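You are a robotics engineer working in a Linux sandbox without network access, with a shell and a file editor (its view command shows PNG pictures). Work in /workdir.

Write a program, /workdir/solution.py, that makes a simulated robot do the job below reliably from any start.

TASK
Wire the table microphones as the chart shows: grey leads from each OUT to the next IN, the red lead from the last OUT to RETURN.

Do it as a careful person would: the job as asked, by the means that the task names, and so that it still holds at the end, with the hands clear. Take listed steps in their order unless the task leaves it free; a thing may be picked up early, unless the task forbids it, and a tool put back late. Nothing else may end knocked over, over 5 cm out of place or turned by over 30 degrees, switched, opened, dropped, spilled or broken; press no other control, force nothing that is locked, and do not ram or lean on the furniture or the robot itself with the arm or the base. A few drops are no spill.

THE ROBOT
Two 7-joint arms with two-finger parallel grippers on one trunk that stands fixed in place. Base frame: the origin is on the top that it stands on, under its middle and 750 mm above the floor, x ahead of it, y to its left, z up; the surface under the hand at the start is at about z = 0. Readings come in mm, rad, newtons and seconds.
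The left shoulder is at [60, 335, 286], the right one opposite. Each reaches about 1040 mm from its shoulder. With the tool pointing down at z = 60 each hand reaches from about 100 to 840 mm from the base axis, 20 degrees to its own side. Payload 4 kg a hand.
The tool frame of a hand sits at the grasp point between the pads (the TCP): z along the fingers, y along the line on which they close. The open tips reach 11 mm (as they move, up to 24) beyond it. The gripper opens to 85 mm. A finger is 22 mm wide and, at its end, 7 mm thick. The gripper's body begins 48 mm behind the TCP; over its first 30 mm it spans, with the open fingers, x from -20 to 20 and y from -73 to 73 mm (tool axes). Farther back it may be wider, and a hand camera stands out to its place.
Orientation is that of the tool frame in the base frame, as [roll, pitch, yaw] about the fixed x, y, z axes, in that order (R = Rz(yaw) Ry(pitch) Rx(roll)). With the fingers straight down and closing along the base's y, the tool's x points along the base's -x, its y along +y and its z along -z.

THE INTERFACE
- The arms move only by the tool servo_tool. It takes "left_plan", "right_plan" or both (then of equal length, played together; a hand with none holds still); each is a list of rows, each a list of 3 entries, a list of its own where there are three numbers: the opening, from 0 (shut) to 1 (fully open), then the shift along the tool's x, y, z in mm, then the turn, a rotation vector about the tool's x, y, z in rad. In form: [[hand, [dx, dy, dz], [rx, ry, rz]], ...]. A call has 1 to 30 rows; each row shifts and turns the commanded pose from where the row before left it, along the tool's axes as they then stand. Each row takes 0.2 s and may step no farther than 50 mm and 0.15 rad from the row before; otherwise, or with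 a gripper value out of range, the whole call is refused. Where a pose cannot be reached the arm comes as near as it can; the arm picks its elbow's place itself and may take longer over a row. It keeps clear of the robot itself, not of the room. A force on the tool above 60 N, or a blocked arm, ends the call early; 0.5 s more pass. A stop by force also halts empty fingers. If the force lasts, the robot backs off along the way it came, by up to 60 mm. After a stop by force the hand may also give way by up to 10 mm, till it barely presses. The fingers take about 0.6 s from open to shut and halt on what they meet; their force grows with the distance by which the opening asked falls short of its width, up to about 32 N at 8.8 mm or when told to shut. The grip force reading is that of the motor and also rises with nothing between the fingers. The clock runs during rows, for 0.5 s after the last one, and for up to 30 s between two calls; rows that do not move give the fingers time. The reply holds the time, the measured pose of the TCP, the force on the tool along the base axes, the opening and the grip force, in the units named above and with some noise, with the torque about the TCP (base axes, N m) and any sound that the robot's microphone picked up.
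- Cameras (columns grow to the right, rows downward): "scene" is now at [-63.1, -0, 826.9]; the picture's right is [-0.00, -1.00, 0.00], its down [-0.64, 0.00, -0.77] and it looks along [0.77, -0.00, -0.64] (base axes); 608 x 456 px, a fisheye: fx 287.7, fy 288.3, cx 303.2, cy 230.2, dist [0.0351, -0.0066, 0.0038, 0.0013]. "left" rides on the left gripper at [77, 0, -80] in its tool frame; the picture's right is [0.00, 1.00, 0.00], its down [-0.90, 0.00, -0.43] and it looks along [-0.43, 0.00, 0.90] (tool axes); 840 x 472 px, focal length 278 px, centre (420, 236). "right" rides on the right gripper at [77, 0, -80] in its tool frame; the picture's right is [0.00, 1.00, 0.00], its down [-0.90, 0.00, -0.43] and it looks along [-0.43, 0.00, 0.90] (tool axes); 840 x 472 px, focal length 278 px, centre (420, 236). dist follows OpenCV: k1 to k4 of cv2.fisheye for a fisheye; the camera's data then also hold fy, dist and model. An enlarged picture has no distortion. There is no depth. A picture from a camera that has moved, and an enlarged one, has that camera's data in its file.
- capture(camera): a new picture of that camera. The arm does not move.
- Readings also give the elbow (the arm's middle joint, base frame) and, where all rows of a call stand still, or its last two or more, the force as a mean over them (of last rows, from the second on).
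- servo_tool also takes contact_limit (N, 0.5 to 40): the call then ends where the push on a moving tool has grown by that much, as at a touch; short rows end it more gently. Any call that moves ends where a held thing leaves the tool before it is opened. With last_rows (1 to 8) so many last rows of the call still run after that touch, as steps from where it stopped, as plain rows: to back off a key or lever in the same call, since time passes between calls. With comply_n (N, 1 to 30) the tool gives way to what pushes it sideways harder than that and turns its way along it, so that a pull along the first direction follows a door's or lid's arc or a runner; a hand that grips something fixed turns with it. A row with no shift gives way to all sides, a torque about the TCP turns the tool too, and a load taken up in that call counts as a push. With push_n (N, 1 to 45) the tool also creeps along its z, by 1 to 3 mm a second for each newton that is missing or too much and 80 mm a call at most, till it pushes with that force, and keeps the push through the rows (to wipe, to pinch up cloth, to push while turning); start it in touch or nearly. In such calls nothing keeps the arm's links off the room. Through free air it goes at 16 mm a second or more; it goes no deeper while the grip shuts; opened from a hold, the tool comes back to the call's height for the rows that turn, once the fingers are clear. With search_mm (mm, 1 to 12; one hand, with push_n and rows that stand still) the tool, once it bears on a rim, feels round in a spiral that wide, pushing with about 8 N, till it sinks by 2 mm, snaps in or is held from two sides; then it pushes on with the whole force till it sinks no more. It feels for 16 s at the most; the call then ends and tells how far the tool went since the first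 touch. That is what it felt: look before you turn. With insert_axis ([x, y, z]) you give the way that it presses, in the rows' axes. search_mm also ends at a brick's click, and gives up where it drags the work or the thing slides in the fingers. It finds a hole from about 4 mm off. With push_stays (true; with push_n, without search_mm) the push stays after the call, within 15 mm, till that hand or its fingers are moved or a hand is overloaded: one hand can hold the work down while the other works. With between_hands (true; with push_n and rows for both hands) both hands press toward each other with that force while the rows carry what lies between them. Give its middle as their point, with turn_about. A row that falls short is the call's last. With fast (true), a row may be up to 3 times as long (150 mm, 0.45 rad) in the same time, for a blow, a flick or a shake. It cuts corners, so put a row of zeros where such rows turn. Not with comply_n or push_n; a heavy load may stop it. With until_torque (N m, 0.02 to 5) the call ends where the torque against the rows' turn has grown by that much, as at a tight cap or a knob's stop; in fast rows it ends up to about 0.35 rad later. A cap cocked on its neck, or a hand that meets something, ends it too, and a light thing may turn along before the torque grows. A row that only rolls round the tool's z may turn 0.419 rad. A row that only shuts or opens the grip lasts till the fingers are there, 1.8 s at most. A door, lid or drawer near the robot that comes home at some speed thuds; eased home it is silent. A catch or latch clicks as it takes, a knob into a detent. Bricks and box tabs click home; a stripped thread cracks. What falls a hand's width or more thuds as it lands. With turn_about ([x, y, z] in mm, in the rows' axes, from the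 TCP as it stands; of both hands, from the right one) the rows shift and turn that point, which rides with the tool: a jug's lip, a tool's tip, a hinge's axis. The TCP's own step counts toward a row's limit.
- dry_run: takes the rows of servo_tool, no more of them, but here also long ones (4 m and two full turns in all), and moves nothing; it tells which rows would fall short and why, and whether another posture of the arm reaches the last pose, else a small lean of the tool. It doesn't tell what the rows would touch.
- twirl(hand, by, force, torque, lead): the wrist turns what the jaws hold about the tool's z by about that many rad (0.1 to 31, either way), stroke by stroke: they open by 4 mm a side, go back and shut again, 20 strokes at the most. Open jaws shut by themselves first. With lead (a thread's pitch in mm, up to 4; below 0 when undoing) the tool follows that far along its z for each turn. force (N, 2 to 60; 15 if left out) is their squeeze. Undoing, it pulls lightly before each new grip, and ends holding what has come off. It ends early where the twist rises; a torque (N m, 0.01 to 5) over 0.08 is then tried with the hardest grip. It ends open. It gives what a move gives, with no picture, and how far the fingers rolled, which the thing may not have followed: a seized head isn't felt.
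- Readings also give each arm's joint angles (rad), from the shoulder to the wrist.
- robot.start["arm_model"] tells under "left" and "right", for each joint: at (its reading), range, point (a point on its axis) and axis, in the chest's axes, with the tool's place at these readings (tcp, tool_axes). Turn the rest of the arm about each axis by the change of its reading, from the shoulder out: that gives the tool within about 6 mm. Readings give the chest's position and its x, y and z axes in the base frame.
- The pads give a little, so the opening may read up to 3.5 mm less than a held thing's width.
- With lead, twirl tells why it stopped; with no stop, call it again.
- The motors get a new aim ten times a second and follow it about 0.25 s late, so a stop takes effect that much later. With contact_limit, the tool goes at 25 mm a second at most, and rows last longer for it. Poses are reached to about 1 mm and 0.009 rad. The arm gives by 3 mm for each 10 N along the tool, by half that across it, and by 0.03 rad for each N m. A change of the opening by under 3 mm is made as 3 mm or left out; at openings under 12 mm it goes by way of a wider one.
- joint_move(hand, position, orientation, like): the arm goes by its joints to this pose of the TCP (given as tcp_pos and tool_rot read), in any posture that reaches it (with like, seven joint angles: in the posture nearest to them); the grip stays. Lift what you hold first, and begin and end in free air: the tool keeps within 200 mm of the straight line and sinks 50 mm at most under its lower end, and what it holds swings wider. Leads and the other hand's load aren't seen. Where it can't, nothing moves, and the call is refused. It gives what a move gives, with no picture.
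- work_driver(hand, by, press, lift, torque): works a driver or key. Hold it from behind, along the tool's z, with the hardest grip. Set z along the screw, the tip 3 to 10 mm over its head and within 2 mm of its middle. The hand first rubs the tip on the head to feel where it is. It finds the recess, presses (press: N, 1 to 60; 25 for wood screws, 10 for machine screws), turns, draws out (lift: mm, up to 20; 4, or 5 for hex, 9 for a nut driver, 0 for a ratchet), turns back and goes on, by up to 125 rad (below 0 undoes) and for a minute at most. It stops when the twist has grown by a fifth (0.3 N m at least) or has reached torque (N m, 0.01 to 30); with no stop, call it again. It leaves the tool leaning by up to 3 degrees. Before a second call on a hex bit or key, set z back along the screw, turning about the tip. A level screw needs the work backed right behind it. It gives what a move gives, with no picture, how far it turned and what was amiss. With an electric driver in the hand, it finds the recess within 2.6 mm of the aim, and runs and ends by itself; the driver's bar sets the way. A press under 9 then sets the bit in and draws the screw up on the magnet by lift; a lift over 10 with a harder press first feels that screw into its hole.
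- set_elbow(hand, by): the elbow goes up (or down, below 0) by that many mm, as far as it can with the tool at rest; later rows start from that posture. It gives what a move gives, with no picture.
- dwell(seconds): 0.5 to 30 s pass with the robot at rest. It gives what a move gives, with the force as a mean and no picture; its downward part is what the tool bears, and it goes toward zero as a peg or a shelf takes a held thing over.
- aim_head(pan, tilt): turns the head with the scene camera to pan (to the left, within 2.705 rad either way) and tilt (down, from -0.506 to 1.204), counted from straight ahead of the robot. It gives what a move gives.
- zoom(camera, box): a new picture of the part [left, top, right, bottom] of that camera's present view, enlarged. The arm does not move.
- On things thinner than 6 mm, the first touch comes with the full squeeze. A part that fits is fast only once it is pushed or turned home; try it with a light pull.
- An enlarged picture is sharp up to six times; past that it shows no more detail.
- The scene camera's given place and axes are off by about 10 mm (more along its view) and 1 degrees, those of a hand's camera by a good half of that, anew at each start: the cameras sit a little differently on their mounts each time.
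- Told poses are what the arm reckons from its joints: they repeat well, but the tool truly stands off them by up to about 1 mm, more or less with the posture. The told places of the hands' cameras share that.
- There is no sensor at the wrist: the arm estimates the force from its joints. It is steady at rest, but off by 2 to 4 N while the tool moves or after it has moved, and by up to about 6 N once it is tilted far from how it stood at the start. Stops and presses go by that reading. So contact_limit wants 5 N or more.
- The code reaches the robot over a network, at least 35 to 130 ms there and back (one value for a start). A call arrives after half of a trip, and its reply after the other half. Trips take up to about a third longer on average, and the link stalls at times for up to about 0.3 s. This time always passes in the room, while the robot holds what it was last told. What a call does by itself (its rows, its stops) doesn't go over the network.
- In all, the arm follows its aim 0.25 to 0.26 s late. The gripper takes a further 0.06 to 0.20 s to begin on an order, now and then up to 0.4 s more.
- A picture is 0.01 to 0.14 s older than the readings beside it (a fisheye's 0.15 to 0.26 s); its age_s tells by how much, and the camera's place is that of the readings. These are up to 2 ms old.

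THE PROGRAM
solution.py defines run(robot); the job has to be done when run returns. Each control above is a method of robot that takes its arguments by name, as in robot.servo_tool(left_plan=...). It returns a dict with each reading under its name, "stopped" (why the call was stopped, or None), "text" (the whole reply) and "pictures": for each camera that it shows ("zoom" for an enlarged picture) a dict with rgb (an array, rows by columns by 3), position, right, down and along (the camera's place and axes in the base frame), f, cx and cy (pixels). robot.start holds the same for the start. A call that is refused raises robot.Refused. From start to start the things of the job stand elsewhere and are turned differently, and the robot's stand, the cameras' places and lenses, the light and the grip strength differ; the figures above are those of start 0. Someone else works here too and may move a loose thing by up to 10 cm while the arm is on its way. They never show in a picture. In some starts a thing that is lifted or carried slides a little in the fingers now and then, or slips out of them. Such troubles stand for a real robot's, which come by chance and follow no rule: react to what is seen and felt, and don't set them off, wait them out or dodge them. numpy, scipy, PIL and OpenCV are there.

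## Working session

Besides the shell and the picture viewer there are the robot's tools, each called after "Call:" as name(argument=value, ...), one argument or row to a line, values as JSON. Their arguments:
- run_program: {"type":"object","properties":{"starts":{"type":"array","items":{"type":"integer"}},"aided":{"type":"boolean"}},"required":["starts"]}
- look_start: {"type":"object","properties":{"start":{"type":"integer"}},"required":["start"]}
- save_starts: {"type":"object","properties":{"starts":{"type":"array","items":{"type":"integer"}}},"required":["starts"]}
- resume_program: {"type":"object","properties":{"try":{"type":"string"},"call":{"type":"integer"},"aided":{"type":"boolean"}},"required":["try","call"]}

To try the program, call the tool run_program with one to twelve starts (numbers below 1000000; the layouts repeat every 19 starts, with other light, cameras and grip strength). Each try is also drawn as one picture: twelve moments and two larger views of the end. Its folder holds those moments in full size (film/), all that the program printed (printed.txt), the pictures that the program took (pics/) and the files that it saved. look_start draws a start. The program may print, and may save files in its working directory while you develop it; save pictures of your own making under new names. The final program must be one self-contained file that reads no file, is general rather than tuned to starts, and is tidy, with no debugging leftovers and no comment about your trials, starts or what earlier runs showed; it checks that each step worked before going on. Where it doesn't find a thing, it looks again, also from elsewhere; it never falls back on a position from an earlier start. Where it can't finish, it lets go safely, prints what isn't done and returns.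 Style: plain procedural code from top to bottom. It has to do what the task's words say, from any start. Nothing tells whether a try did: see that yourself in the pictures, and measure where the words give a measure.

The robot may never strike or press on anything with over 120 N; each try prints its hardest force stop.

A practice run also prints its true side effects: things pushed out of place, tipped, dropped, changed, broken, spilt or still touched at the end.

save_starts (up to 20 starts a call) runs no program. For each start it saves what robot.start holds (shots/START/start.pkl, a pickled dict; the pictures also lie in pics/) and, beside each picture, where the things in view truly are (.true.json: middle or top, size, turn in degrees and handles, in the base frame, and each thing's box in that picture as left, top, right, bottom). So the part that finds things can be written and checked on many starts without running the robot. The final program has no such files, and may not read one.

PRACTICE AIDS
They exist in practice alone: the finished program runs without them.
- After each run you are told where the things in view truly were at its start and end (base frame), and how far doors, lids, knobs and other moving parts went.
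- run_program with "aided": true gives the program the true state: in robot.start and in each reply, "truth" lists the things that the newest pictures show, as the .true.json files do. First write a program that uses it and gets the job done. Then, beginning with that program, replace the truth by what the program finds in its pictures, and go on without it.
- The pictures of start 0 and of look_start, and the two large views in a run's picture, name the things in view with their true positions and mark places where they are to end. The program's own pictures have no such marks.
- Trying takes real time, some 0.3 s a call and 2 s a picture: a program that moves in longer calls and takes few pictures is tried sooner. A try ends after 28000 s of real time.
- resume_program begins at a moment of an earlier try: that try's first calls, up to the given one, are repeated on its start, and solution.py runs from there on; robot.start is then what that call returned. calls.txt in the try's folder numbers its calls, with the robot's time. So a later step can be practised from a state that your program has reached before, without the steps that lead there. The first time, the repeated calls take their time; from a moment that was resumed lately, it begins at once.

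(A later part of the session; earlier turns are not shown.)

```bash
cd /workdir && cat build.sh && ls -la . src dev runs/013_start0 | head -80 && cat src/10_head.py
```

```text
#!/bin/bash
# build.sh [final]
cd /workdir
cat src/*.py > solution.py
if [ "$1" != final ]; then
  echo "_HOOKED = '$(cat dev/hooked.txt)'" >> solution.py
  [ -n "$1" ] && cat "$1" >> solution.py
  cat dev/hook.py >> solution.py
fi
python -m py_compile solution.py && wc -l solution.py
.:
total 96
drwxr-xr-x  9 agent agent  4096 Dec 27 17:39 .
drwxr-xr-x 22 root  root   4096 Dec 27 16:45 ..
drwxr-xr-x  2 agent agent  4096 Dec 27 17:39 __pycache__
-rwxr-xr-x  1 agent agent   286 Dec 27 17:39 build.sh
drwxr-xr-x  2 agent agent  4096 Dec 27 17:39 dev
-rw-r--r--  1 agent agent   877 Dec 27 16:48 dump.py
drwxr-xr-x  2 agent agent  4096 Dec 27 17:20 pics
drwxr-xr-x 34 agent agent  4096 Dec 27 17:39 runs
drwxr-xr-x 21 agent agent  4096 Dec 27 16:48 shots
-rw-r--r--  1 agent agent 50692 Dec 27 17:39 solution.py
drwxr-xr-x  2 agent agent  4096 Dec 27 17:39 src
drwxr-xr-x  3 agent agent  4096 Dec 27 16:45 start0

dev:
total 108
drwxr-xr-x 2 agent agent 4096 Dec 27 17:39 .
drwxr-xr-x 9 agent agent 4096 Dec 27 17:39 ..
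-rw-r--r-- 1 agent agent 3084 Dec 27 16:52 ba1.py
-rw-r--r-- 1 agent agent 2690 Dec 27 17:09 ba2.py
-rw-r--r-- 1 agent agent 2799 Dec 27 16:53 base.py
-rw-r--r-- 1 agent agent 1278 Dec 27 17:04 c1.py
-rw-r--r-- 1 agent agent 1138 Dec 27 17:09 cal.pkl
-rw-r--r-- 1 agent agent 1532 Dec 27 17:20 common.py
-rw-r--r-- 1 agent agent 1485 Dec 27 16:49 e1.py
-rw-r--r-- 1 agent agent 2212 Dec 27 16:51 e2.py
-rw-r--r-- 1 agent agent 2450 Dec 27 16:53 e3.py
-rw-r--r-- 1 agent agent 2192 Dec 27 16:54 e4.py
-rw-r--r-- 1 agent agent 3419 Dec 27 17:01 e5.py
-rw-r--r-- 1 agent agent  868 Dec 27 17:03 e6.py
-rw-r--r-- 1 agent agent 2162 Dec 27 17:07 e7.py
-rw-r--r-- 1 agent agent 1825 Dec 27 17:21 e8.py
-rw-r--r-- 1 agent agent 1752 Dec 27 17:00 g1.py
-rw-r--r-- 1 agent agent  489 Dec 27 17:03 g2.py
-rw-r--r-- 1 agent agent 2963 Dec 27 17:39 hook.py
-rw-r--r-- 1 agent agent  154 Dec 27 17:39 hooked.txt
-rw-r--r-- 1 agent agent  948 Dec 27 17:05 k1.py
-rw-r--r-- 1 agent agent 1662 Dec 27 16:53 pl1.py
-rw-r--r-- 1 agent agent  616 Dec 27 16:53 sheet.py
-rw-r--r-- 1 agent agent 1065 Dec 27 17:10 t_fing.py
-rw-r--r-- 1 agent agent  603 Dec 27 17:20 t_row.py
-rw-r--r-- 1 agent agent  599 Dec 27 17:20 t_row2.py
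-rw-r--r-- 1 agent agent 2144 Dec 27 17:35 t_sur.py

runs/013_start0:
total 1548
drwxr-xr-x  4 agent agent    4096 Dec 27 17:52 .
drwxr-xr-x 34 agent agent    4096 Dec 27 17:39 ..
-rw-r--r--  1 agent agent    8650 Jan  1  1970 calls.txt
drwxr-xr-x  2 agent agent    4096 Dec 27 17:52 film
-rw-r--r--  1 agent agent 1401587 Jan  1  1970 film.png
-rw-r--r--  1 agent agent   53346 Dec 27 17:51 log.txt
drwxr-xr-x  2 agent agent    4096 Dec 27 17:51 pics
-rw-r--r--  1 agent agent     320 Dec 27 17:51 printed.txt
-rw-r--r--  1 agent agent   50692 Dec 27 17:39 solution.py
-rw-r--r--  1 agent agent   29120 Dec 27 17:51 views.pkl

src:
total 64
drwxr-xr-x 2 agent agent  4096 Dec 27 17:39 .
drwxr-xr-x 9 agent agent  4096 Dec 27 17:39 ..
-rw-r--r-- 1 agent agent  9494 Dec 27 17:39 10_head.py
-rw-r--r-- 1 agent agent  6729 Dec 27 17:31 20_row.py
-rw-r--r-- 1 agent agent  6420 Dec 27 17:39 25_leads.py
-rw-r--r-- 1 agent agent  7489 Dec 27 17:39 30_move.py
-rw-r--r-- 1 agent agent 17431 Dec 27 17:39 40_job.py
"""Wire CONTROL, MIC 1, MIC 2 and MIC 3 into one ring.

For each socket one hand picks up the plug and pushes it in till it snaps,
while the other hand holds the box down. Lengths are in mm, angles in rad.
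"""
import itertools

import cv2
import numpy as np
from scipy.spatial.transform import Rotation

UP = np.array([0.0, 0.0, 1.0])
HANDS = ('left', 'right')
SIDE = {'left': 1.0, 'right': -1.0}
WRIST = 310.0
CRUISE = 330.0
HOVER = 60.0
FRONT_GAP = 30.0
HOLD_FORCE = 24
VIEWPOINTS = ((0, 0), (0, 90), (120, 0), (0, -90), (0, 260), (0, -260))

# A box's own axes start on the table under the middle of its front: inward, left, up.
BOXES = ('CONTROL', 'MIC 1', 'MIC 2', 'MIC 3')
BOX_WIDTH = {'CONTROL': 160.0, 'MIC 1': 130.0, 'MIC 2': 130.0, 'MIC 3': 130.0}
BOX_DEPTH = {'CONTROL': 130.0, 'MIC 1': 116.0, 'MIC 2': 116.0, 'MIC 3': 116.0}
SOCKET_SIDE = {'CONTROL': 40.0, 'MIC 1': 33.0, 'MIC 2': 33.0, 'MIC 3': 33.0}
BOX_TOP = 66.0
LABEL_DEPTH = 44.0
SOCKET_HEIGHT = 30.0
SOCKET_FRAME = (11.6, 9.6)
SOCKET_HOLE = (6.5, 4.5)
GOOSENECK = np.array([[77, -24, 66, 9], [77, -24, 145, 6], [86, -24, 168, 6],
                      [130, -24, 218, 10], [150, -24, 235, 18]], float)
KNOB = np.array([[90, -40, 68, 17]], float)

# The sockets in the order of the chart; each lead joins two that follow each other.
SOCKETS = (('CONTROL', 'OUT'), ('MIC 1', 'IN'), ('MIC 1', 'OUT'), ('MIC 2', 'IN'),
           ('MIC 2', 'OUT'), ('MIC 3', 'IN'), ('MIC 3', 'OUT'), ('CONTROL', 'RETURN'))

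# A plug's own axes start in the middle of its body: toward the tip, left, up.
BODY = np.array([13.0, 7.5, 6.5])
TIP_END = 25.0
BOOT_END = -24.0
LYING_HEIGHT = 5.5
GREY_CABLE = 270.0
CABLE_STEP = 3.0

# The hand camera's nominal place and axes, and the finger tips, in the tool frame.
CAMERA_AT = np.array([77.0, 0.0, -80.0])
CAMERA_AXES = np.array([[0.0, 1.0, 0.0], [-0.9026, 0.0, -0.4305], [-0.4305, 0.0, 0.9026]])
OPEN_TIP = 10.5
SHUT_TIP = 23.3

# The hand as rounded blocks in the tool frame: middle, half sizes, rounding.
HAND_SHAPE = np.array([[0, 0, 2, 11, 20, 21, 0], [0, 0, -32, 16, 42, 18, 0], [0, 0, -72, 10, 58, 17, 10],
                       [0, 0, -230, 0, 0, 105, 44], [-44, 0, -101, 13, 15, 19, 0], [60, 0, -99, 37, 14, 16, 0],
                       [57, 0, -152, 13, 35, 6, 10]], float)


class Miss(Exception):
    """A step did not work; the hands clear away and the program looks again."""


# ---------------------------------------------------------------- geometry

def direction(angle):
    return np.array([np.cos(angle), np.sin(angle), 0.0])


def bearing(vector):
    return np.arctan2(vector[1], vector[0])


def wrap(angle):
    return (angle + np.pi) % (2 * np.pi) - np.pi


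def turned(rotation_vector):
    return Rotation.from_rotvec(rotation_vector).as_matrix()


def to_world(pose, points):
    """Points given in the own axes of a thing that stands at pose (x, y, heading)."""
    return np.asarray(points, float) @ turned(UP * pose[2]).T + [pose[0], pose[1], 0.0]


def to_own(pose, points):
    return (np.asarray(points, float) - [pose[0], pose[1], 0.0]) @ turned(UP * pose[2])


def corners(xs, ys, zs):
    return np.array(list(itertools.product(xs, ys, zs)), float)


def tool_axes(stance):
    """A stance is a hand's (x, y, z, heading, lean, roll).

    The fingers point down, with the camera behind them; lean tips them toward the heading, roll to its left.
    """
    return Rotation.from_euler('ZXY', [stance[3], stance[5], -stance[4]]).as_matrix() * [-1.0, 1.0, -1.0]


def stance_with(tool_point, place, heading, lean=0.0, roll=0.0):
    """The stance that brings a point of the tool frame to a place."""
    stance = np.r_[place, heading, lean, roll]
    stance[:3] -= tool_axes(stance) @ tool_point
    return stance


def shifted(stance, shift):
    return stance + np.r_[shift, 0.0, 0.0, 0.0]


def project(view, points):
    seen = (np.asarray(points, float) - view['at']) @ view['axes'].T
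    return view['f'] * seen[..., :2] / np.maximum(seen[..., 2:], 1.0) + view['centre']


def on_level(view, pixels, height):
    """Where the rays through these pixels meet a level plane."""
    flat = (np.asarray(pixels, float) - view['centre']) / view['f']
    rays = np.concatenate([flat, np.ones_like(flat[..., :1])], -1) @ view['axes']
    return view['at'] + rays * (height - view['at'][2]) / np.minimum(rays[..., 2:], -1e-3)


def sample(image, pixels, outside=0.0):
    pixels = np.asarray(pixels, np.float32)
    flat = pixels.reshape(-1, 2)
    padded = np.concatenate([flat, np.zeros((-len(flat) % 512, 2), np.float32)])
    values = cv2.remap(image, padded.reshape(-1, 512, 2), None, cv2.INTER_LINEAR,
                       borderMode=cv2.BORDER_CONSTANT, borderValue=(outside,) * 3)
    return values.reshape((-1,) + image.shape[2:])[:len(flat)].reshape(pixels.shape[:-1] + image.shape[2:])


def blur(image, sigma):
    return cv2.GaussianBlur(image.astype(np.float32), (0, 0), sigma)


def ramp(value, low, high):
    return np.clip((value - low) / (high - low), 0.0, 1.0)


# ---------------------------------------------------------------- fitting outlines to pictures

def edge(start, end, brighter, count):
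    """Points on a straight edge, each with the edge's run and the way to its brighter side."""
    points = np.linspace(start, end, count)
    run = (points[-1] - points[0]) / np.linalg.norm(points[-1] - points[0])
    return np.stack([points, points + 0.1 * run, points + 0.1 * np.asarray(brighter, float)], 1)


def edge_normals(pixels):
    run, side = pixels[..., 1, :] - pixels[..., 0, :], pixels[..., 2, :] - pixels[..., 0, :]
    normals = np.stack([-run[..., 1], run[..., 0]], -1)
    normals /= np.linalg.norm(normals, axis=-1, keepdims=True) + 1e-12
    return normals * np.sign((normals * side).sum(-1, keepdims=True))


def edge_contrast(image, pixels, gap):
    """How much brighter the picture is on the brighter side of each edge point."""
    step = edge_normals(pixels) * gap
    return np.nan_to_num(sample(image, pixels[..., 0, :] + step, np.nan)
                         - sample(image, pixels[..., 0, :] - step, np.nan))


def fit_edges(image, edges, locate, guess, spread, reaches, least):
    """Adjust the values that locate(values, points) takes till the edges lie on the picture's.

    Returns the values and, for each edge point, whether the picture bears it out.
    """
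    guess, spread = np.asarray(guess, float), np.asarray(spread, float)
    values = guess.copy()
    for reach in reaches:
        pixels = locate(values, edges)
        at, normals = pixels[:, 0], edge_normals(pixels)
        steps = np.arange(-reach - 1.5, reach + 1.6, 0.5)
        profile = sample(image, at[:, None] + steps[:, None] * normals[:, None], np.nan)
        rise = np.nan_to_num(profile[:, 6:] - profile[:, :-6])
        steps = steps[3:-3]
        peak = np.argmax(rise * (1 - 0.5 * (steps / reach) ** 2), 1)
        strength = rise[np.arange(len(rise)), peak]
        near = np.clip(rise - 0.6 * strength[:, None], 0, None) * (np.abs(steps - steps[peak, None]) <= 3)
        offset = (near * steps).sum(1) / (near.sum(1) + 1e-9)
        slopes = np.stack([((locate(values + 1e-3 * row, edges[:, 0]) - at) * normals).sum(1) * 1e3
                           for row in np.diag(spread)], 1)
        change = np.zeros(len(values))
        for scale in np.geomspace(reach, max(0.7, reach / 8), 6):
            weight = (strength > least) / (1 + ((offset - slopes @ change) / scale) ** 2) ** 2 / 4
            change = np.linalg.solve(slopes.T * weight @ slopes + np.eye(len(values)),
                                     slopes.T * weight @ offset - (values - guess) / spread)
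        values = values + change * spread
    return values, (strength > least) & (np.abs(offset - slopes @ change) < 1.8)


def finger_edges(width):
    edges = []
    for side in (1, -1):
        inner, outer = side * width / 2, side * (width / 2 + 6.0)
        edges += [edge([-11, inner, OPEN_TIP - 35], [-11, inner, OPEN_TIP - 6], [0, -side, 0], 24),
                  edge([-6, inner, OPEN_TIP], [6, inner, OPEN_TIP], [0, -side, 0], 12),
                  edge([9.0, inner + side * 1.5, OPEN_TIP - 0.8], [9.0, outer - side, OPEN_TIP - 0.8], [1, 0, 1], 12),
                  edge([11, outer, OPEN_TIP - 10], [11, outer, OPEN_TIP - 5], [0, side, 0], 6)]
    return np.concatenate(edges)


def fit_camera_mount(picture, width):
    """The camera's true place and axes in the tool frame, from where it sees the open fingers."""
    pivot = np.array([0.0, 0.0, OPEN_TIP])

    def mount(values):
        turn = turned(values[3:])
        return pivot + turn @ (CAMERA_AT + values[:3] - pivot), CAMERA_AXES @ turn.T

    def locate(values, points):
        at, axes = mount(values)
        return project({'at': at, 'axes': axes, 'f': picture['f'],
                        'centre': np.array([picture['cx'], picture['cy']]) - 0.5}, points)

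    grey = blur(picture['rgb'].mean(2), 1.0)
    light = np.clip(grey / np.percentile(grey, 70), 0.0, 0.8)
    edges = finger_edges(width)
    shifts = corners(*[np.arange(-20, 21, 1.5)] * 3)
    pixels = np.stack([locate(np.zeros(6), edges[::3] - shift) for shift in shifts])
    best = shifts[np.argmax(np.minimum(edge_contrast(light, pixels, 6.0), 0.35).sum(1))]
    values, good = fit_edges(light, edges, locate, np.r_[best, 0, 0, 0], [8, 8, 8, 0.006, 0.006, 0.006],
                             (10, 6, 3, 3), 0.08)
    return mount(values) if min(part.mean() for part in np.split(good, 2)) > 0.55 else None
```

```bash
cd /workdir && cat src/30_move.py src/40_job.py
```

```text
# ---------------------------------------------------------------- moving the arms

def order(rig, control, **arguments):
    rig['reply'] = getattr(rig['robot'], control)(**arguments)
    return rig['reply']


def reading(rig, hand, name):
    return np.array(rig['reply'][hand + '_' + name], float)


def stance_of(rig, hand):
    axes = Rotation.from_euler('xyz', reading(rig, hand, 'tool_rot')).as_matrix()
    heading, roll, pitch = Rotation.from_matrix(axes * [-1.0, 1.0, -1.0]).as_euler('ZXY')
    return np.r_[reading(rig, hand, 'tcp_pos'), heading, -pitch, roll]


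def between(stances, step, turn):
    """The stances with as many between them as keep each step this small."""
    steps = [stances[0]]
    for start, end in zip(stances, stances[1:]):
        count = max(np.linalg.norm((end - start)[:3]) / step, np.abs(end - start)[3:].sum() / turn, 1)
        steps += list(np.linspace(start, end, int(np.ceil(count)) + 1)[1:])
    return steps


def rows_for(stances, opening):
    rows = []
    for start, end in zip(stances, stances[1:]):
        back = tool_axes(start).T
        rows.append([opening, (back @ (end - start)[:3]).tolist(),
                     Rotation.from_matrix(back @ tool_axes(end)).as_rotvec().tolist()])
    return rows


def chained(start, stances, laps=0):
    """The stances after the start, each turned to by the short way but for the laps added to the first."""
    stances = np.array([start, *stances])
    stances[:, 3] = np.unwrap(stances[:, 3])
    stances[1:, 3] += 2 * np.pi * laps
    return stances


def follow(rig, hand, way, step=45.0, rest=0, **options):
    """Go along a way that begins where the hand is, then rest for some rows; tells whether nothing stopped it."""
    steps = between(way, step, min(0.14, step / 150))
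    rows = rows_for(steps + steps[-1:] * rest, rig['opening'][hand])
    for first in range(0, len(rows), 30):
        if order(rig, 'servo_tool', **{hand + '_plan': rows[first:first + 30]}, **options)['stopped']:
            return False
    return True


def move(rig, hand, stances, **options):
    return follow(rig, hand, chained(stance_of(rig, hand), stances), **options)


def set_fingers(rig, hand, opening):
    rig['opening'][hand] = opening
    order(rig, 'servo_tool', **{hand + '_plan': [[opening, [0, 0, 0], [0, 0, 0]]] * 2})


def settle(rig, hand, stance):
    """Work off what is left of the way to a stance."""
    for _ in range(4):
        now, goal = chained(stance_of(rig, hand), [stance])
        if np.linalg.norm((goal - now)[:3]) < 0.6:
            break
        move(rig, hand, [now + 0.6 * (goal - now)], rest=1)


def shoulder_of(rig, hand):
    start = rig['robot'].start
    return np.array(start['chest position']) + start['arm_model'][hand]['point'][1]


def arm_span(rig, hand, stance):
    """The way from the shoulder to the wrist."""
    return stance[:3] - WRIST * tool_axes(stance)[:, 2] - shoulder_of(rig, hand)


def in_span(rig, hand, stances):
    return all(245 < np.linalg.norm(arm_span(rig, hand, stance)) < 728 for stance in stances)


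def raised(rig, hand, stance, height):
    """The stance at this height at least, drawn in toward the shoulder as far as the arm needs."""
    stance = shifted(stance, UP * max(height - stance[2], 0.0))
    span = arm_span(rig, hand, stance)
    excess = np.linalg.norm(span[:2]) - np.sqrt(max(715 ** 2 - span[2] ** 2, 0.0))
    return shifted(stance, -direction(bearing(span)) * max(excess, 0.0))


def parking(hand, heading):
    return np.array([330.0, SIDE[hand] * 280.0, 400.0, heading, 0.0, 0.0])


def laps_to(rig, hand, stance):
    """The whole turns that keep the wrist off its stop, which lies where the heading is that of the arm."""
    now = stance_of(rig, hand)
    arm_now, arm_then = [bearing(arm_span(rig, hand, each)) for each in (now, stance)]
    wound = np.pi - SIDE[hand] * reading(rig, hand, 'joint angles')[6]
    swing = (stance[3] - arm_then) % (2 * np.pi) - wound + wrap(arm_then - arm_now)
    return int(round((swing - wrap(stance[3] - now[3])) / (2 * np.pi)))


def clearance(rig, stances):
    """The least distance between a hand at these stances and the boxes with what stands on them."""
    balls = []
    for name, pose in rig['boxes'].items():
        side, depth = BOX_WIDTH[name] / 2, BOX_DEPTH[name]
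        block = corners(np.linspace(0, depth, 11), np.linspace(-side, side, 13), np.linspace(10, BOX_TOP, 4))
        rising = KNOB if name == 'CONTROL' else np.linspace(GOOSENECK[:-1], GOOSENECK[1:], 9).reshape(-1, 4)
        balls += [np.c_[to_world(pose, block), np.zeros(len(block))], np.c_[to_world(pose, rising[:, :3]), rising[:, 3]]]
    balls, least = np.concatenate(balls), np.inf
    for stance in stances:
        own = (balls[:, None, :3] - stance[:3]) @ tool_axes(stance)
        outside = np.maximum(np.abs(own - HAND_SHAPE[:, :3]) - HAND_SHAPE[:, 3:6], 0.0)
        least = min(least, (np.linalg.norm(outside, axis=-1) - HAND_SHAPE[:, 6] - balls[:, 3:]).min())
    return least


def way_to(rig, hand, goal):
    """Stances from where the hand is to the goal, as low as the boxes allow, or None. Long turns are made aloft."""
    start, goal = chained(stance_of(rig, hand), [goal], laps_to(rig, hand, goal))
    ways = [[start, raised(rig, hand, start, CRUISE), parking(hand, start[3]), parking(hand, goal[3]),
             raised(rig, hand, goal, CRUISE), goal]]
    if abs(goal[3] - start[3]) < 2.0:
        ways = [[start, goal]] + [[start, raised(rig, hand, start, height), raised(rig, hand, goal, height), goal]
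                                  for height in (130.0, CRUISE)] + ways
    needed = min(20.0, clearance(rig, [start]) - 3.0, clearance(rig, [goal]) - 3.0)
    for way in ways:
        if clearance(rig, between(way, 20.0, 0.2)) > max(needed, 0.0):
            return way
    return None


def travel(rig, hand, goal, rest=0):
    way = way_to(rig, hand, goal)
    if way is None or not follow(rig, hand, way, rest=rest):
        raise Miss(f'the {hand} hand did not get through')


def reachable(rig, *legs):
    """Whether the arms can go these ways (hand, stances from where it is), one after the other."""
    plans = {hand: [] for hand, _ in legs}
    for hand, way in legs:
        rows = rows_for(between(way, 700.0, 1.7), 0.3 if hand == legs[-1][0] else 0.0)
        for each, plan in plans.items():
            plan += rows if each == hand else [[0.0, [0, 0, 0], [0, 0, 0]]] * len(rows)
    try:
        return 'every row is in reach' in rig['robot'].dry_run(**{hand + '_plan': plans[hand] for hand in plans})
    except rig['robot'].Refused:
        return False


def look(rig, hand, target, span):
    """An enlarged picture that spans so many mm at the target, with the camera's place."""
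    stance = stance_of(rig, hand)
    at, axes = rig['mount'][hand]
    view = {'at': stance[:3] + tool_axes(stance) @ at, 'axes': axes @ tool_axes(stance).T}
    whole = rig['robot'].start['pictures'][hand]
    size = np.array(whole['rgb'].shape[1::-1], float)
    middle = project({**view, 'f': whole['f'], 'centre': size / 2}, target)
    part = size * np.clip(whole['f'] * span / ((target - view['at']) @ view['axes'][2]) / size[0], 1 / 6, 1)
    corner = np.clip(middle - part / 2, 0, size - part)
    picture = rig['robot'].zoom(camera=hand, box=[*corner, *(corner + part)])['pictures']['zoom']
    return {**view, 'f': picture['f'], 'centre': np.array([picture['cx'], picture['cy']]) - 0.5,
            'rgb': picture['rgb'], 'stance': stance}


# ---------------------------------------------------------------- looking round

def other(hand):
    return HANDS[1 - HANDS.index(hand)]


def colour_of(socket):
    return 'red' if SOCKETS.index(socket) >= 6 else 'grey'


def partner_of(socket):
    return SOCKETS[SOCKETS.index(socket) ^ 1]


def seat_of(rig, socket, gap=0.0):
    """The pose of a plug that is home in this socket, or that many mm short of it."""
    name, role = socket
    box = rig['boxes'][name]
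    side = SOCKET_SIDE[name] * (-1 if role == 'OUT' else 1)
    return np.r_[to_world(box, [-BODY[0] - gap, side, 0])[:2], box[2]]


def row_of(rig):
    """The pose of the whole row of boxes: the middle of their fronts, heading into them."""
    places = np.array([rig['boxes'][name][:2] for name in BOXES])
    return np.r_[places.mean(0), bearing(places[2:].sum(0) - places[:2].sum(0)) + np.pi / 2]


def hands_for(rig, place):
    """The hands whose shoulders are on the leads' side of the row, the nearer one first."""
    nearest = sorted(HANDS, key=lambda hand: np.linalg.norm(shoulder_of(rig, hand)[:2] - place[:2]))
    return [hand for hand in nearest if to_own(row_of(rig), shoulder_of(rig, hand))[0] < 0] or nearest


def park(rig, hand):
    now = stance_of(rig, hand)
    if np.linalg.norm(now[:3] - parking(hand, 0)[:3]) > 20:
        span = arm_span(rig, hand, parking(hand, 0))
        travel(rig, hand, parking(hand, now[3] + wrap(bearing(span) - bearing(arm_span(rig, hand, now)))))


def locate_row(rig):
    """Lift both hands out of the head's sight and find the boxes roughly."""
    for hand in HANDS:
        move(rig, hand, [raised(rig, hand, stance_of(rig, hand), CRUISE), parking(hand, 0.0)])
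    size = np.array(rig['robot'].start['pictures']['scene']['rgb'].shape[1::-1] * 2)
    for pan, tilt in ((0.0, 1.0), (-0.4, 0.9), (0.4, 0.9), (0.0, 0.7), (0.0, 1.2)):
        order(rig, 'aim_head', pan=pan, tilt=tilt)
        picture = rig['robot'].zoom(camera='scene', box=(size * [0.17, 0.13, 0.83, 0.79]).tolist())['pictures']['zoom']
        boxes = find_row({'at': np.array(picture['position']), 'f': picture['f'], 'rgb': picture['rgb'],
                          'axes': np.array([picture['right'], picture['down'], picture['along']]),
                          'centre': np.array([picture['cx'], picture['cy']]) - 0.5})
        if boxes:
            return boxes
    raise Miss('the microphones were not found')


def calibrate(rig, hand):
    """Learn how a hand's camera sits on its mount, over the table before the row."""
    if hand in rig['mount']:
        return
    park(rig, other(hand))
    set_fingers(rig, hand, 1.0)
    row = row_of(rig)
    for before, aside in ((200, 0), (230, 70), (200, -70)):
        travel(rig, hand, np.r_[to_world(row, [-before, aside, 90]), row[2], 0, 0], rest=2)
        picture = rig['robot'].zoom(camera=hand, box=[220, 230, 620, 455])['pictures']['zoom']
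        mount = fit_camera_mount(picture, float(reading(rig, hand, 'grip_width')))
        if mount:
            rig['mount'][hand] = mount
            return
    raise Miss(f'the {hand} camera did not make out its fingers')


def survey(rig, socket, viewpoint):
    """Look from above at the table before a socket; bring the boxes and the seated plugs up to date."""
    row = row_of(rig)
    ends = [socket] if colour_of(socket) == 'red' else [socket, partner_of(socket)]
    aside = np.clip(np.mean([to_own(row, seat_of(rig, end) * [1, 1, 0])[1] for end in ends]), -190, 190)
    back, shift = VIEWPOINTS[viewpoint % len(VIEWPOINTS)]
    middle = np.array([-115.0 - back, np.clip(aside + shift, -230, 230), 0.0])
    hand = hands_for(rig, to_world(row, middle))[0]
    calibrate(rig, hand)
    park(rig, other(hand))
    rig['opening'][hand] = 1.0
    camera = to_world(row, middle + [min(back, 60) - 135, 0, 400])
    travel(rig, hand, stance_with(CAMERA_AT, camera, row[2], 0.15 - min(back, 60) / 400), rest=2)
    view = look(rig, hand, to_world(row, middle), 760)
    for name, pose in rig['boxes'].items():
        if abs(to_own(row, pose * [1, 1, 0])[1] - middle[1]) < 280 and not back:
            found = find_box(view, name, pose)
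            exact = None if found is None else fit_box(view, name, found)
            if exact is not None:
                rig['boxes'][name] = exact
                rig['seated'] -= {each for each in rig['seated'] if each[0] == name
                                  and is_seated(view, colour_of(each), seat_of(rig, each)) is np.False_}
    corner = np.r_[to_world(row, middle + [-200, -350, 0])[:2], row[2]]
    return map_table(view, rig['boxes'], corner, 420, 700), view


def choose_plug(rig, socket, table, view):
    """The loose plug that belongs in this socket, and the run of its cable.

    The plug is None where the run is known but not, for certain, the plug at its end.
    """
    colour, partner = colour_of(socket), partner_of(socket)
    row, seat = row_of(rig), seat_of(rig, socket)
    taken = [on_level(view, project(view, to_world(seat_of(rig, each), [-5, 0, SOCKET_HEIGHT])), LYING_HEIGHT)
             for each in rig['seated']]
    plugs = [plug for plug in find_plugs(table, colour, np.arange(-np.pi, np.pi, np.pi / 18))
             if all(np.linalg.norm(plug[:2] - place[:2]) > 16 for place in taken)]
    certain = True
    if colour == 'red':
        plugs.sort(key=lambda plug: np.linalg.norm(plug[:2] - seat[:2]))
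    elif partner not in rig['seated']:
        plugs.sort(key=lambda plug: -SIDE['left' if socket[1] == 'OUT' else 'right'] * to_own(row, plug * [1, 1, 0])[1])
    else:
        boot = boot_of(seat_of(rig, partner))
        boot[:2] = on_level(view, project(view, np.r_[boot[:2], SOCKET_HEIGHT]), LYING_HEIGHT)[:2]
        steps = follow_cable(table, colour, boot, GREY_CABLE + 30)
        plugs.sort(key=lambda plug: link_cost(steps, plug))
        costs = [link_cost(steps, plug) for plug in plugs] + [np.inf, np.inf]
        count = int(GREY_CABLE / CABLE_STEP) - 8
        if costs[0] > steps[count - 1][1][0] + 25 or costs[0] > 60:
            if steps[count - 1][1][0] > 35:
                raise Miss('the lead could not be followed')
            return None, cable_run(steps, count)[::-1] + [0, 0, np.pi]
        certain = costs[1] - costs[0] > 10
    if not plugs:
        raise Miss(f'no loose {colour} plug is in sight')
    steps = follow_cable(table, colour, boot_of(plugs[0]), 220 if colour == 'red' else 100)
    return plugs[0] if certain else None, cable_run(steps, len(steps))


# ---------------------------------------------------------------- planning

def grasp_stance(plug, lean, height):
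    """The stance whose finger tips hold a plug at this pose, their lowest corner at this height."""
    tips = to_world(plug, [4 * lean - 3, 0, height + 11 * abs(np.sin(lean))])
    return stance_with([0, 0, SHUT_TIP - 0.3], tips, plug[2], lean)


def socket_stance(rig, socket, gap, lean, height):
    return grasp_stance(seat_of(rig, socket, gap), lean, height + SOCKET_HEIGHT - BODY[2])


def viewing_stance(rig, socket, lean):
    """Where the camera sees both sockets of the box between the open fingers."""
    box = rig['boxes'][socket[0]]
    return grasp_stance(np.r_[to_world(box, [-55, 0, 0])[:2], box[2]], lean, 55.0)


def carrying(rig, socket, plug, lean, height):
    """The way of a held plug from the table to a little before its socket."""
    down, front = grasp_stance(plug, lean, height), socket_stance(rig, socket, FRONT_GAP, lean, height)
    return [down, shifted(down, UP * 48), shifted(front, UP * 24), front]


def holding_stances(rig, hand, name):
    """Stances in which a hand's shut fingers bear on a box's top, clear of all else; the best first."""
    box = rig['boxes'][name]
    spots = ((55, 10), (55, 50), (45, -10)) if name == 'CONTROL' else ((46, 50), (38, 45), (70, 50))
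    stances = []
    for lean, turn, spot in itertools.product((0.0, 0.3), (np.pi, np.pi / 2, -np.pi / 2), spots):
        tips = to_world(box, [*spot, BOX_TOP + 11 * np.sin(lean)])
        stance = stance_with([0, 0, SHUT_TIP], tips, box[2] + turn, lean)
        if in_span(rig, hand, [stance]) and clearance(rig, [shifted(stance, UP * up) for up in (10, 25)]) > 8:
            stances.append(stance)
    return stances


def plan_insertion(rig, socket, plug, height):
    """The hand, its lean and the other hand's stance on the box that get this plug home, or None."""
    for hand, lean in itertools.product(hands_for(rig, seat_of(rig, socket)), (0.25, 0.4, 0.55, 0.7)):
        carry = carrying(rig, socket, plug, lean, height)
        work = [shifted(carry[0], UP * HOVER), *carry, socket_stance(rig, socket, -3.0, lean, height)]
        if not in_span(rig, hand, work) or clearance(rig, between(chained(work[0], work[1:-1]), 10.0, 0.1)) < 5:
            continue
        way = way_to(rig, hand, viewing_stance(rig, socket, lean))
        if way is None:
            continue
        way = [*way[:-1], *chained(way[-1], work)]
        for hold in holding_stances(rig, other(hand), socket[0])[:6]:
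            approach = way_to(rig, other(hand), shifted(hold, UP * 25))
            if approach is not None and reachable(rig, (other(hand), [*approach, shifted(approach[-1], -UP * 25)]),
                                                  (hand, way)):
                return hand, lean, hold
    return None


# ---------------------------------------------------------------- handling

def hold_down(rig, hand, stance):
    rig['opening'][hand] = 0.0
    travel(rig, hand, shifted(stance, UP * 25))
    move(rig, hand, [shifted(stance, UP * 8)], step=10.0)
    move(rig, hand, [shifted(stance, -UP * 8)], step=3.0, contact_limit=6)
    if abs(stance_of(rig, hand)[2] - stance[2]) > 4:
        raise Miss('the holding hand did not meet the top of the box')
    order(rig, 'servo_tool', **{hand + '_plan': [[0.0, [0, 0, 0], [0, 0, 0]]] * 5}, push_n=HOLD_FORCE, push_stays=True)


def measure_box(rig, hand, socket, lean):
    name = socket[0]
    rig['opening'][hand] = 1.0
    travel(rig, hand, viewing_stance(rig, socket, lean), rest=3)
    view = look(rig, hand, to_world(rig['boxes'][name], [0, 0, SOCKET_HEIGHT]), 170)
    pose = fit_box(view, name, rig['boxes'][name])
    if pose is None:
        raise Miss(f'the sockets of {name} are not where they were')
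    rig['boxes'][name] = pose


def pick_plug(rig, hand, socket, plug, lean, height):
    """Look at the plug from close by and shut the fingers on it; gives its pose."""
    colour = colour_of(socket)
    rig['opening'][hand] = 0.3
    travel(rig, hand, shifted(grasp_stance(plug, lean, height), UP * HOVER), rest=3)
    view = look(rig, hand, to_world(plug, [-15, 0, LYING_HEIGHT]), 260)
    table = map_table(view, rig['boxes'], np.r_[to_world(plug, [-90, -60, 0])[:2], plug[2]], 150, 120)
    near = [each for each in find_plugs(table, colour, np.arange(-0.4, 0.41, 0.04))
            if np.linalg.norm(each[:2] - plug[:2]) < 15]
    if not near:
        raise Miss('the plug is not where it was')
    down = grasp_stance(near[0], lean, height)
    if not (move(rig, hand, [shifted(down, UP * 18)], step=25.0)
            and move(rig, hand, [down], step=5.0, rest=1, contact_limit=8)):
        raise Miss('the fingers met something on the way down')
    settle(rig, hand, down)
    set_fingers(rig, hand, 0.0)
    if not 14.0 < reading(rig, hand, 'grip_width') < 16.5:
        rig['snagged'] = True
        raise Miss('the fingers did not shut on the flanks of the plug')
    return near[0]


def push_home(rig, hand, socket, lean, height):
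    """Push the held plug into the socket; tells whether it snapped in."""
    near, beyond = [socket_stance(rig, socket, gap, lean, height) for gap in (TIP_END - BODY[0] + 4, -16.0)]
    move(rig, hand, [near], step=4.0, rest=1)
    settle(rig, hand, near)
    for limit in (20, 27):
        here = stance_of(rig, hand)
        left = (beyond - here)[:3] @ direction(near[3])
        move(rig, hand, [shifted(here, left * direction(near[3]))], step=1.5, contact_limit=limit)
        if 'snap' in str(rig['reply'].get('heard')):
            return True
    return False


def plug_in(rig, socket, plug, plan, height):
    hand, lean, hold = plan
    calibrate(rig, hand)
    hold_down(rig, other(hand), hold)
    measure_box(rig, hand, socket, lean)
    plug = pick_plug(rig, hand, socket, plug, lean, height)
    taken = stance_of(rig, hand)
    height += taken[2] - grasp_stance(plug, lean, height)[2]
    rig['held'] = hand, lean, height, socket
    way = carrying(rig, socket, plug, lean, height)
    if not move(rig, hand, way[1:], step=15.0, rest=2) or reading(rig, hand, 'grip_width') < 14:
        raise Miss('the plug slipped out of the fingers')
    look(rig, hand, to_world(seat_of(rig, socket, FRONT_GAP), [5, 0, SOCKET_HEIGHT]), 100)
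    if not push_home(rig, hand, socket, lean, height):
        raise Miss('the plug did not snap in')
    rig['held'] = None
    rig['seated'].add(socket)


def drag_cable(rig, socket, table, run):
    """Take a cable near its plug and draw both out to where there is room, before the socket."""
    row, partner = row_of(rig), partner_of(socket)
    inward, aside, _ = to_own(row, run[0] * [1, 1, 0])
    shift = np.array([-45.0 if inward > -190 else 0.0,
                      np.clip(to_own(row, seat_of(rig, socket) * [1, 1, 0])[1] - aside, -90, 90), 0.0])
    shift = to_world((0, 0, row[2]), shift)
    for index in range(6, len(run) - 4, 5):
        spot = np.r_[run[index, :2], bearing(run[index - 3] - run[index + 3])]
        if beside(table, 'taken', spot, 5, 15) > 0.05 or beside(table, 'bulky', spot, 15, 30) > 0.03:
            continue
        pull = shift
        if partner in rig['seated'] and colour_of(socket) == 'grey':
            slack = GREY_CABLE - index * CABLE_STEP - 50
            anchor = boot_of(seat_of(rig, partner))[:2]
            pull = next((part * shift for part in (1.0, 0.7, 0.4)
                         if np.linalg.norm(spot[:2] + part * shift[:2] - anchor) < slack), -0.4 * shift)
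        for hand, flip, lean in itertools.product(hands_for(rig, spot), (0.0, np.pi), (0.1, 0.4, -0.2)):
            down = grasp_stance(spot + [0, 0, flip], lean, 0.3)
            drawn = shifted(down, pull + UP * 4)
            work = [shifted(down, UP * HOVER), down, shifted(down, UP * 8), drawn, shifted(drawn, UP * HOVER)]
            if not in_span(rig, hand, work) or clearance(rig, between(work, 10.0, 0.1)) < 8:
                continue
            park(rig, other(hand))
            way = way_to(rig, hand, work[0])
            if way is not None and reachable(rig, (hand, [*way[:-1], *chained(way[-1], work[1:])])):
                rig['opening'][hand] = 0.2
                travel(rig, hand, work[0])
                move(rig, hand, [shifted(down, UP * 18)], step=25.0)
                move(rig, hand, [down], step=5.0, rest=1, contact_limit=8)
                set_fingers(rig, hand, 0.0)
                move(rig, hand, work[2:4], step=8.0)
                return
    raise Miss('the lead lies where no hand can take it')


def clear_away(rig):
    """Lay down a plug that is still held, and lift both hands off the work."""
    if rig['held']:
        hand, lean, height, socket = rig['held']
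        rig['held'] = None
        if reading(rig, hand, 'grip_width') > 10:
            out = socket_stance(rig, socket, 55.0, lean, height)
            move(rig, hand, [out], step=6.0)
            move(rig, hand, [grasp_stance(seat_of(rig, socket, 55.0), lean, height)], step=5.0, contact_limit=6)
    for hand in HANDS:
        now = stance_of(rig, hand)
        if now[2] < 70:
            set_fingers(rig, hand, 0.32)
            move(rig, hand, [shifted(now, -45 * tool_axes(now)[:, 2] + UP * 10)], step=15.0)
    for hand in HANDS:
        now = stance_of(rig, hand)
        if clearance(rig, [now]) < 6:
            move(rig, hand, [shifted(now, UP * 30)], step=10.0)
            park(rig, hand)


def serve(rig, socket, viewpoint):
    """One go at a socket: plug in the lead that belongs there, or first draw it to where that can be done."""
    table, view = survey(rig, socket, viewpoint)
    if socket != next(each for each in SOCKETS if each not in rig['seated']):
        return
    plug, run = choose_plug(rig, socket, table, view)
    plan = None
    if plug is not None and not rig['snagged'] and not is_covered(table, colour_of(socket), plug):
        height = 4.6 if beside(table, 'taken', plug, 12, 21) > 0.04 else 1.8
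        plan = plan_insertion(rig, socket, plug, height)
    rig['snagged'] = False
    if plan:
        plug_in(rig, socket, plug, plan, height)
    else:
        drag_cable(rig, socket, table, run)


def run(robot):
    rig = {'robot': robot, 'reply': robot.start, 'opening': dict.fromkeys(HANDS, 1.0), 'mount': {},
           'seated': set(), 'held': None, 'snagged': False}
    rig['boxes'] = locate_row(rig)
    goes = dict.fromkeys(SOCKETS, 0)
    misses = 0
    while True:
        socket = next((each for each in SOCKETS if each not in rig['seated']), None)
        if socket is None or goes[socket] >= 5:
            break
        goes[socket] += 1
        try:
            serve(rig, socket, misses // 2)
            misses = 0
        except Miss as miss:
            print(*socket, '-', miss)
            misses += 1
        clear_away(rig)
    for hand in HANDS:
        park(rig, hand)
    print('not done:', [each for each in SOCKETS if each not in rig['seated']])
```

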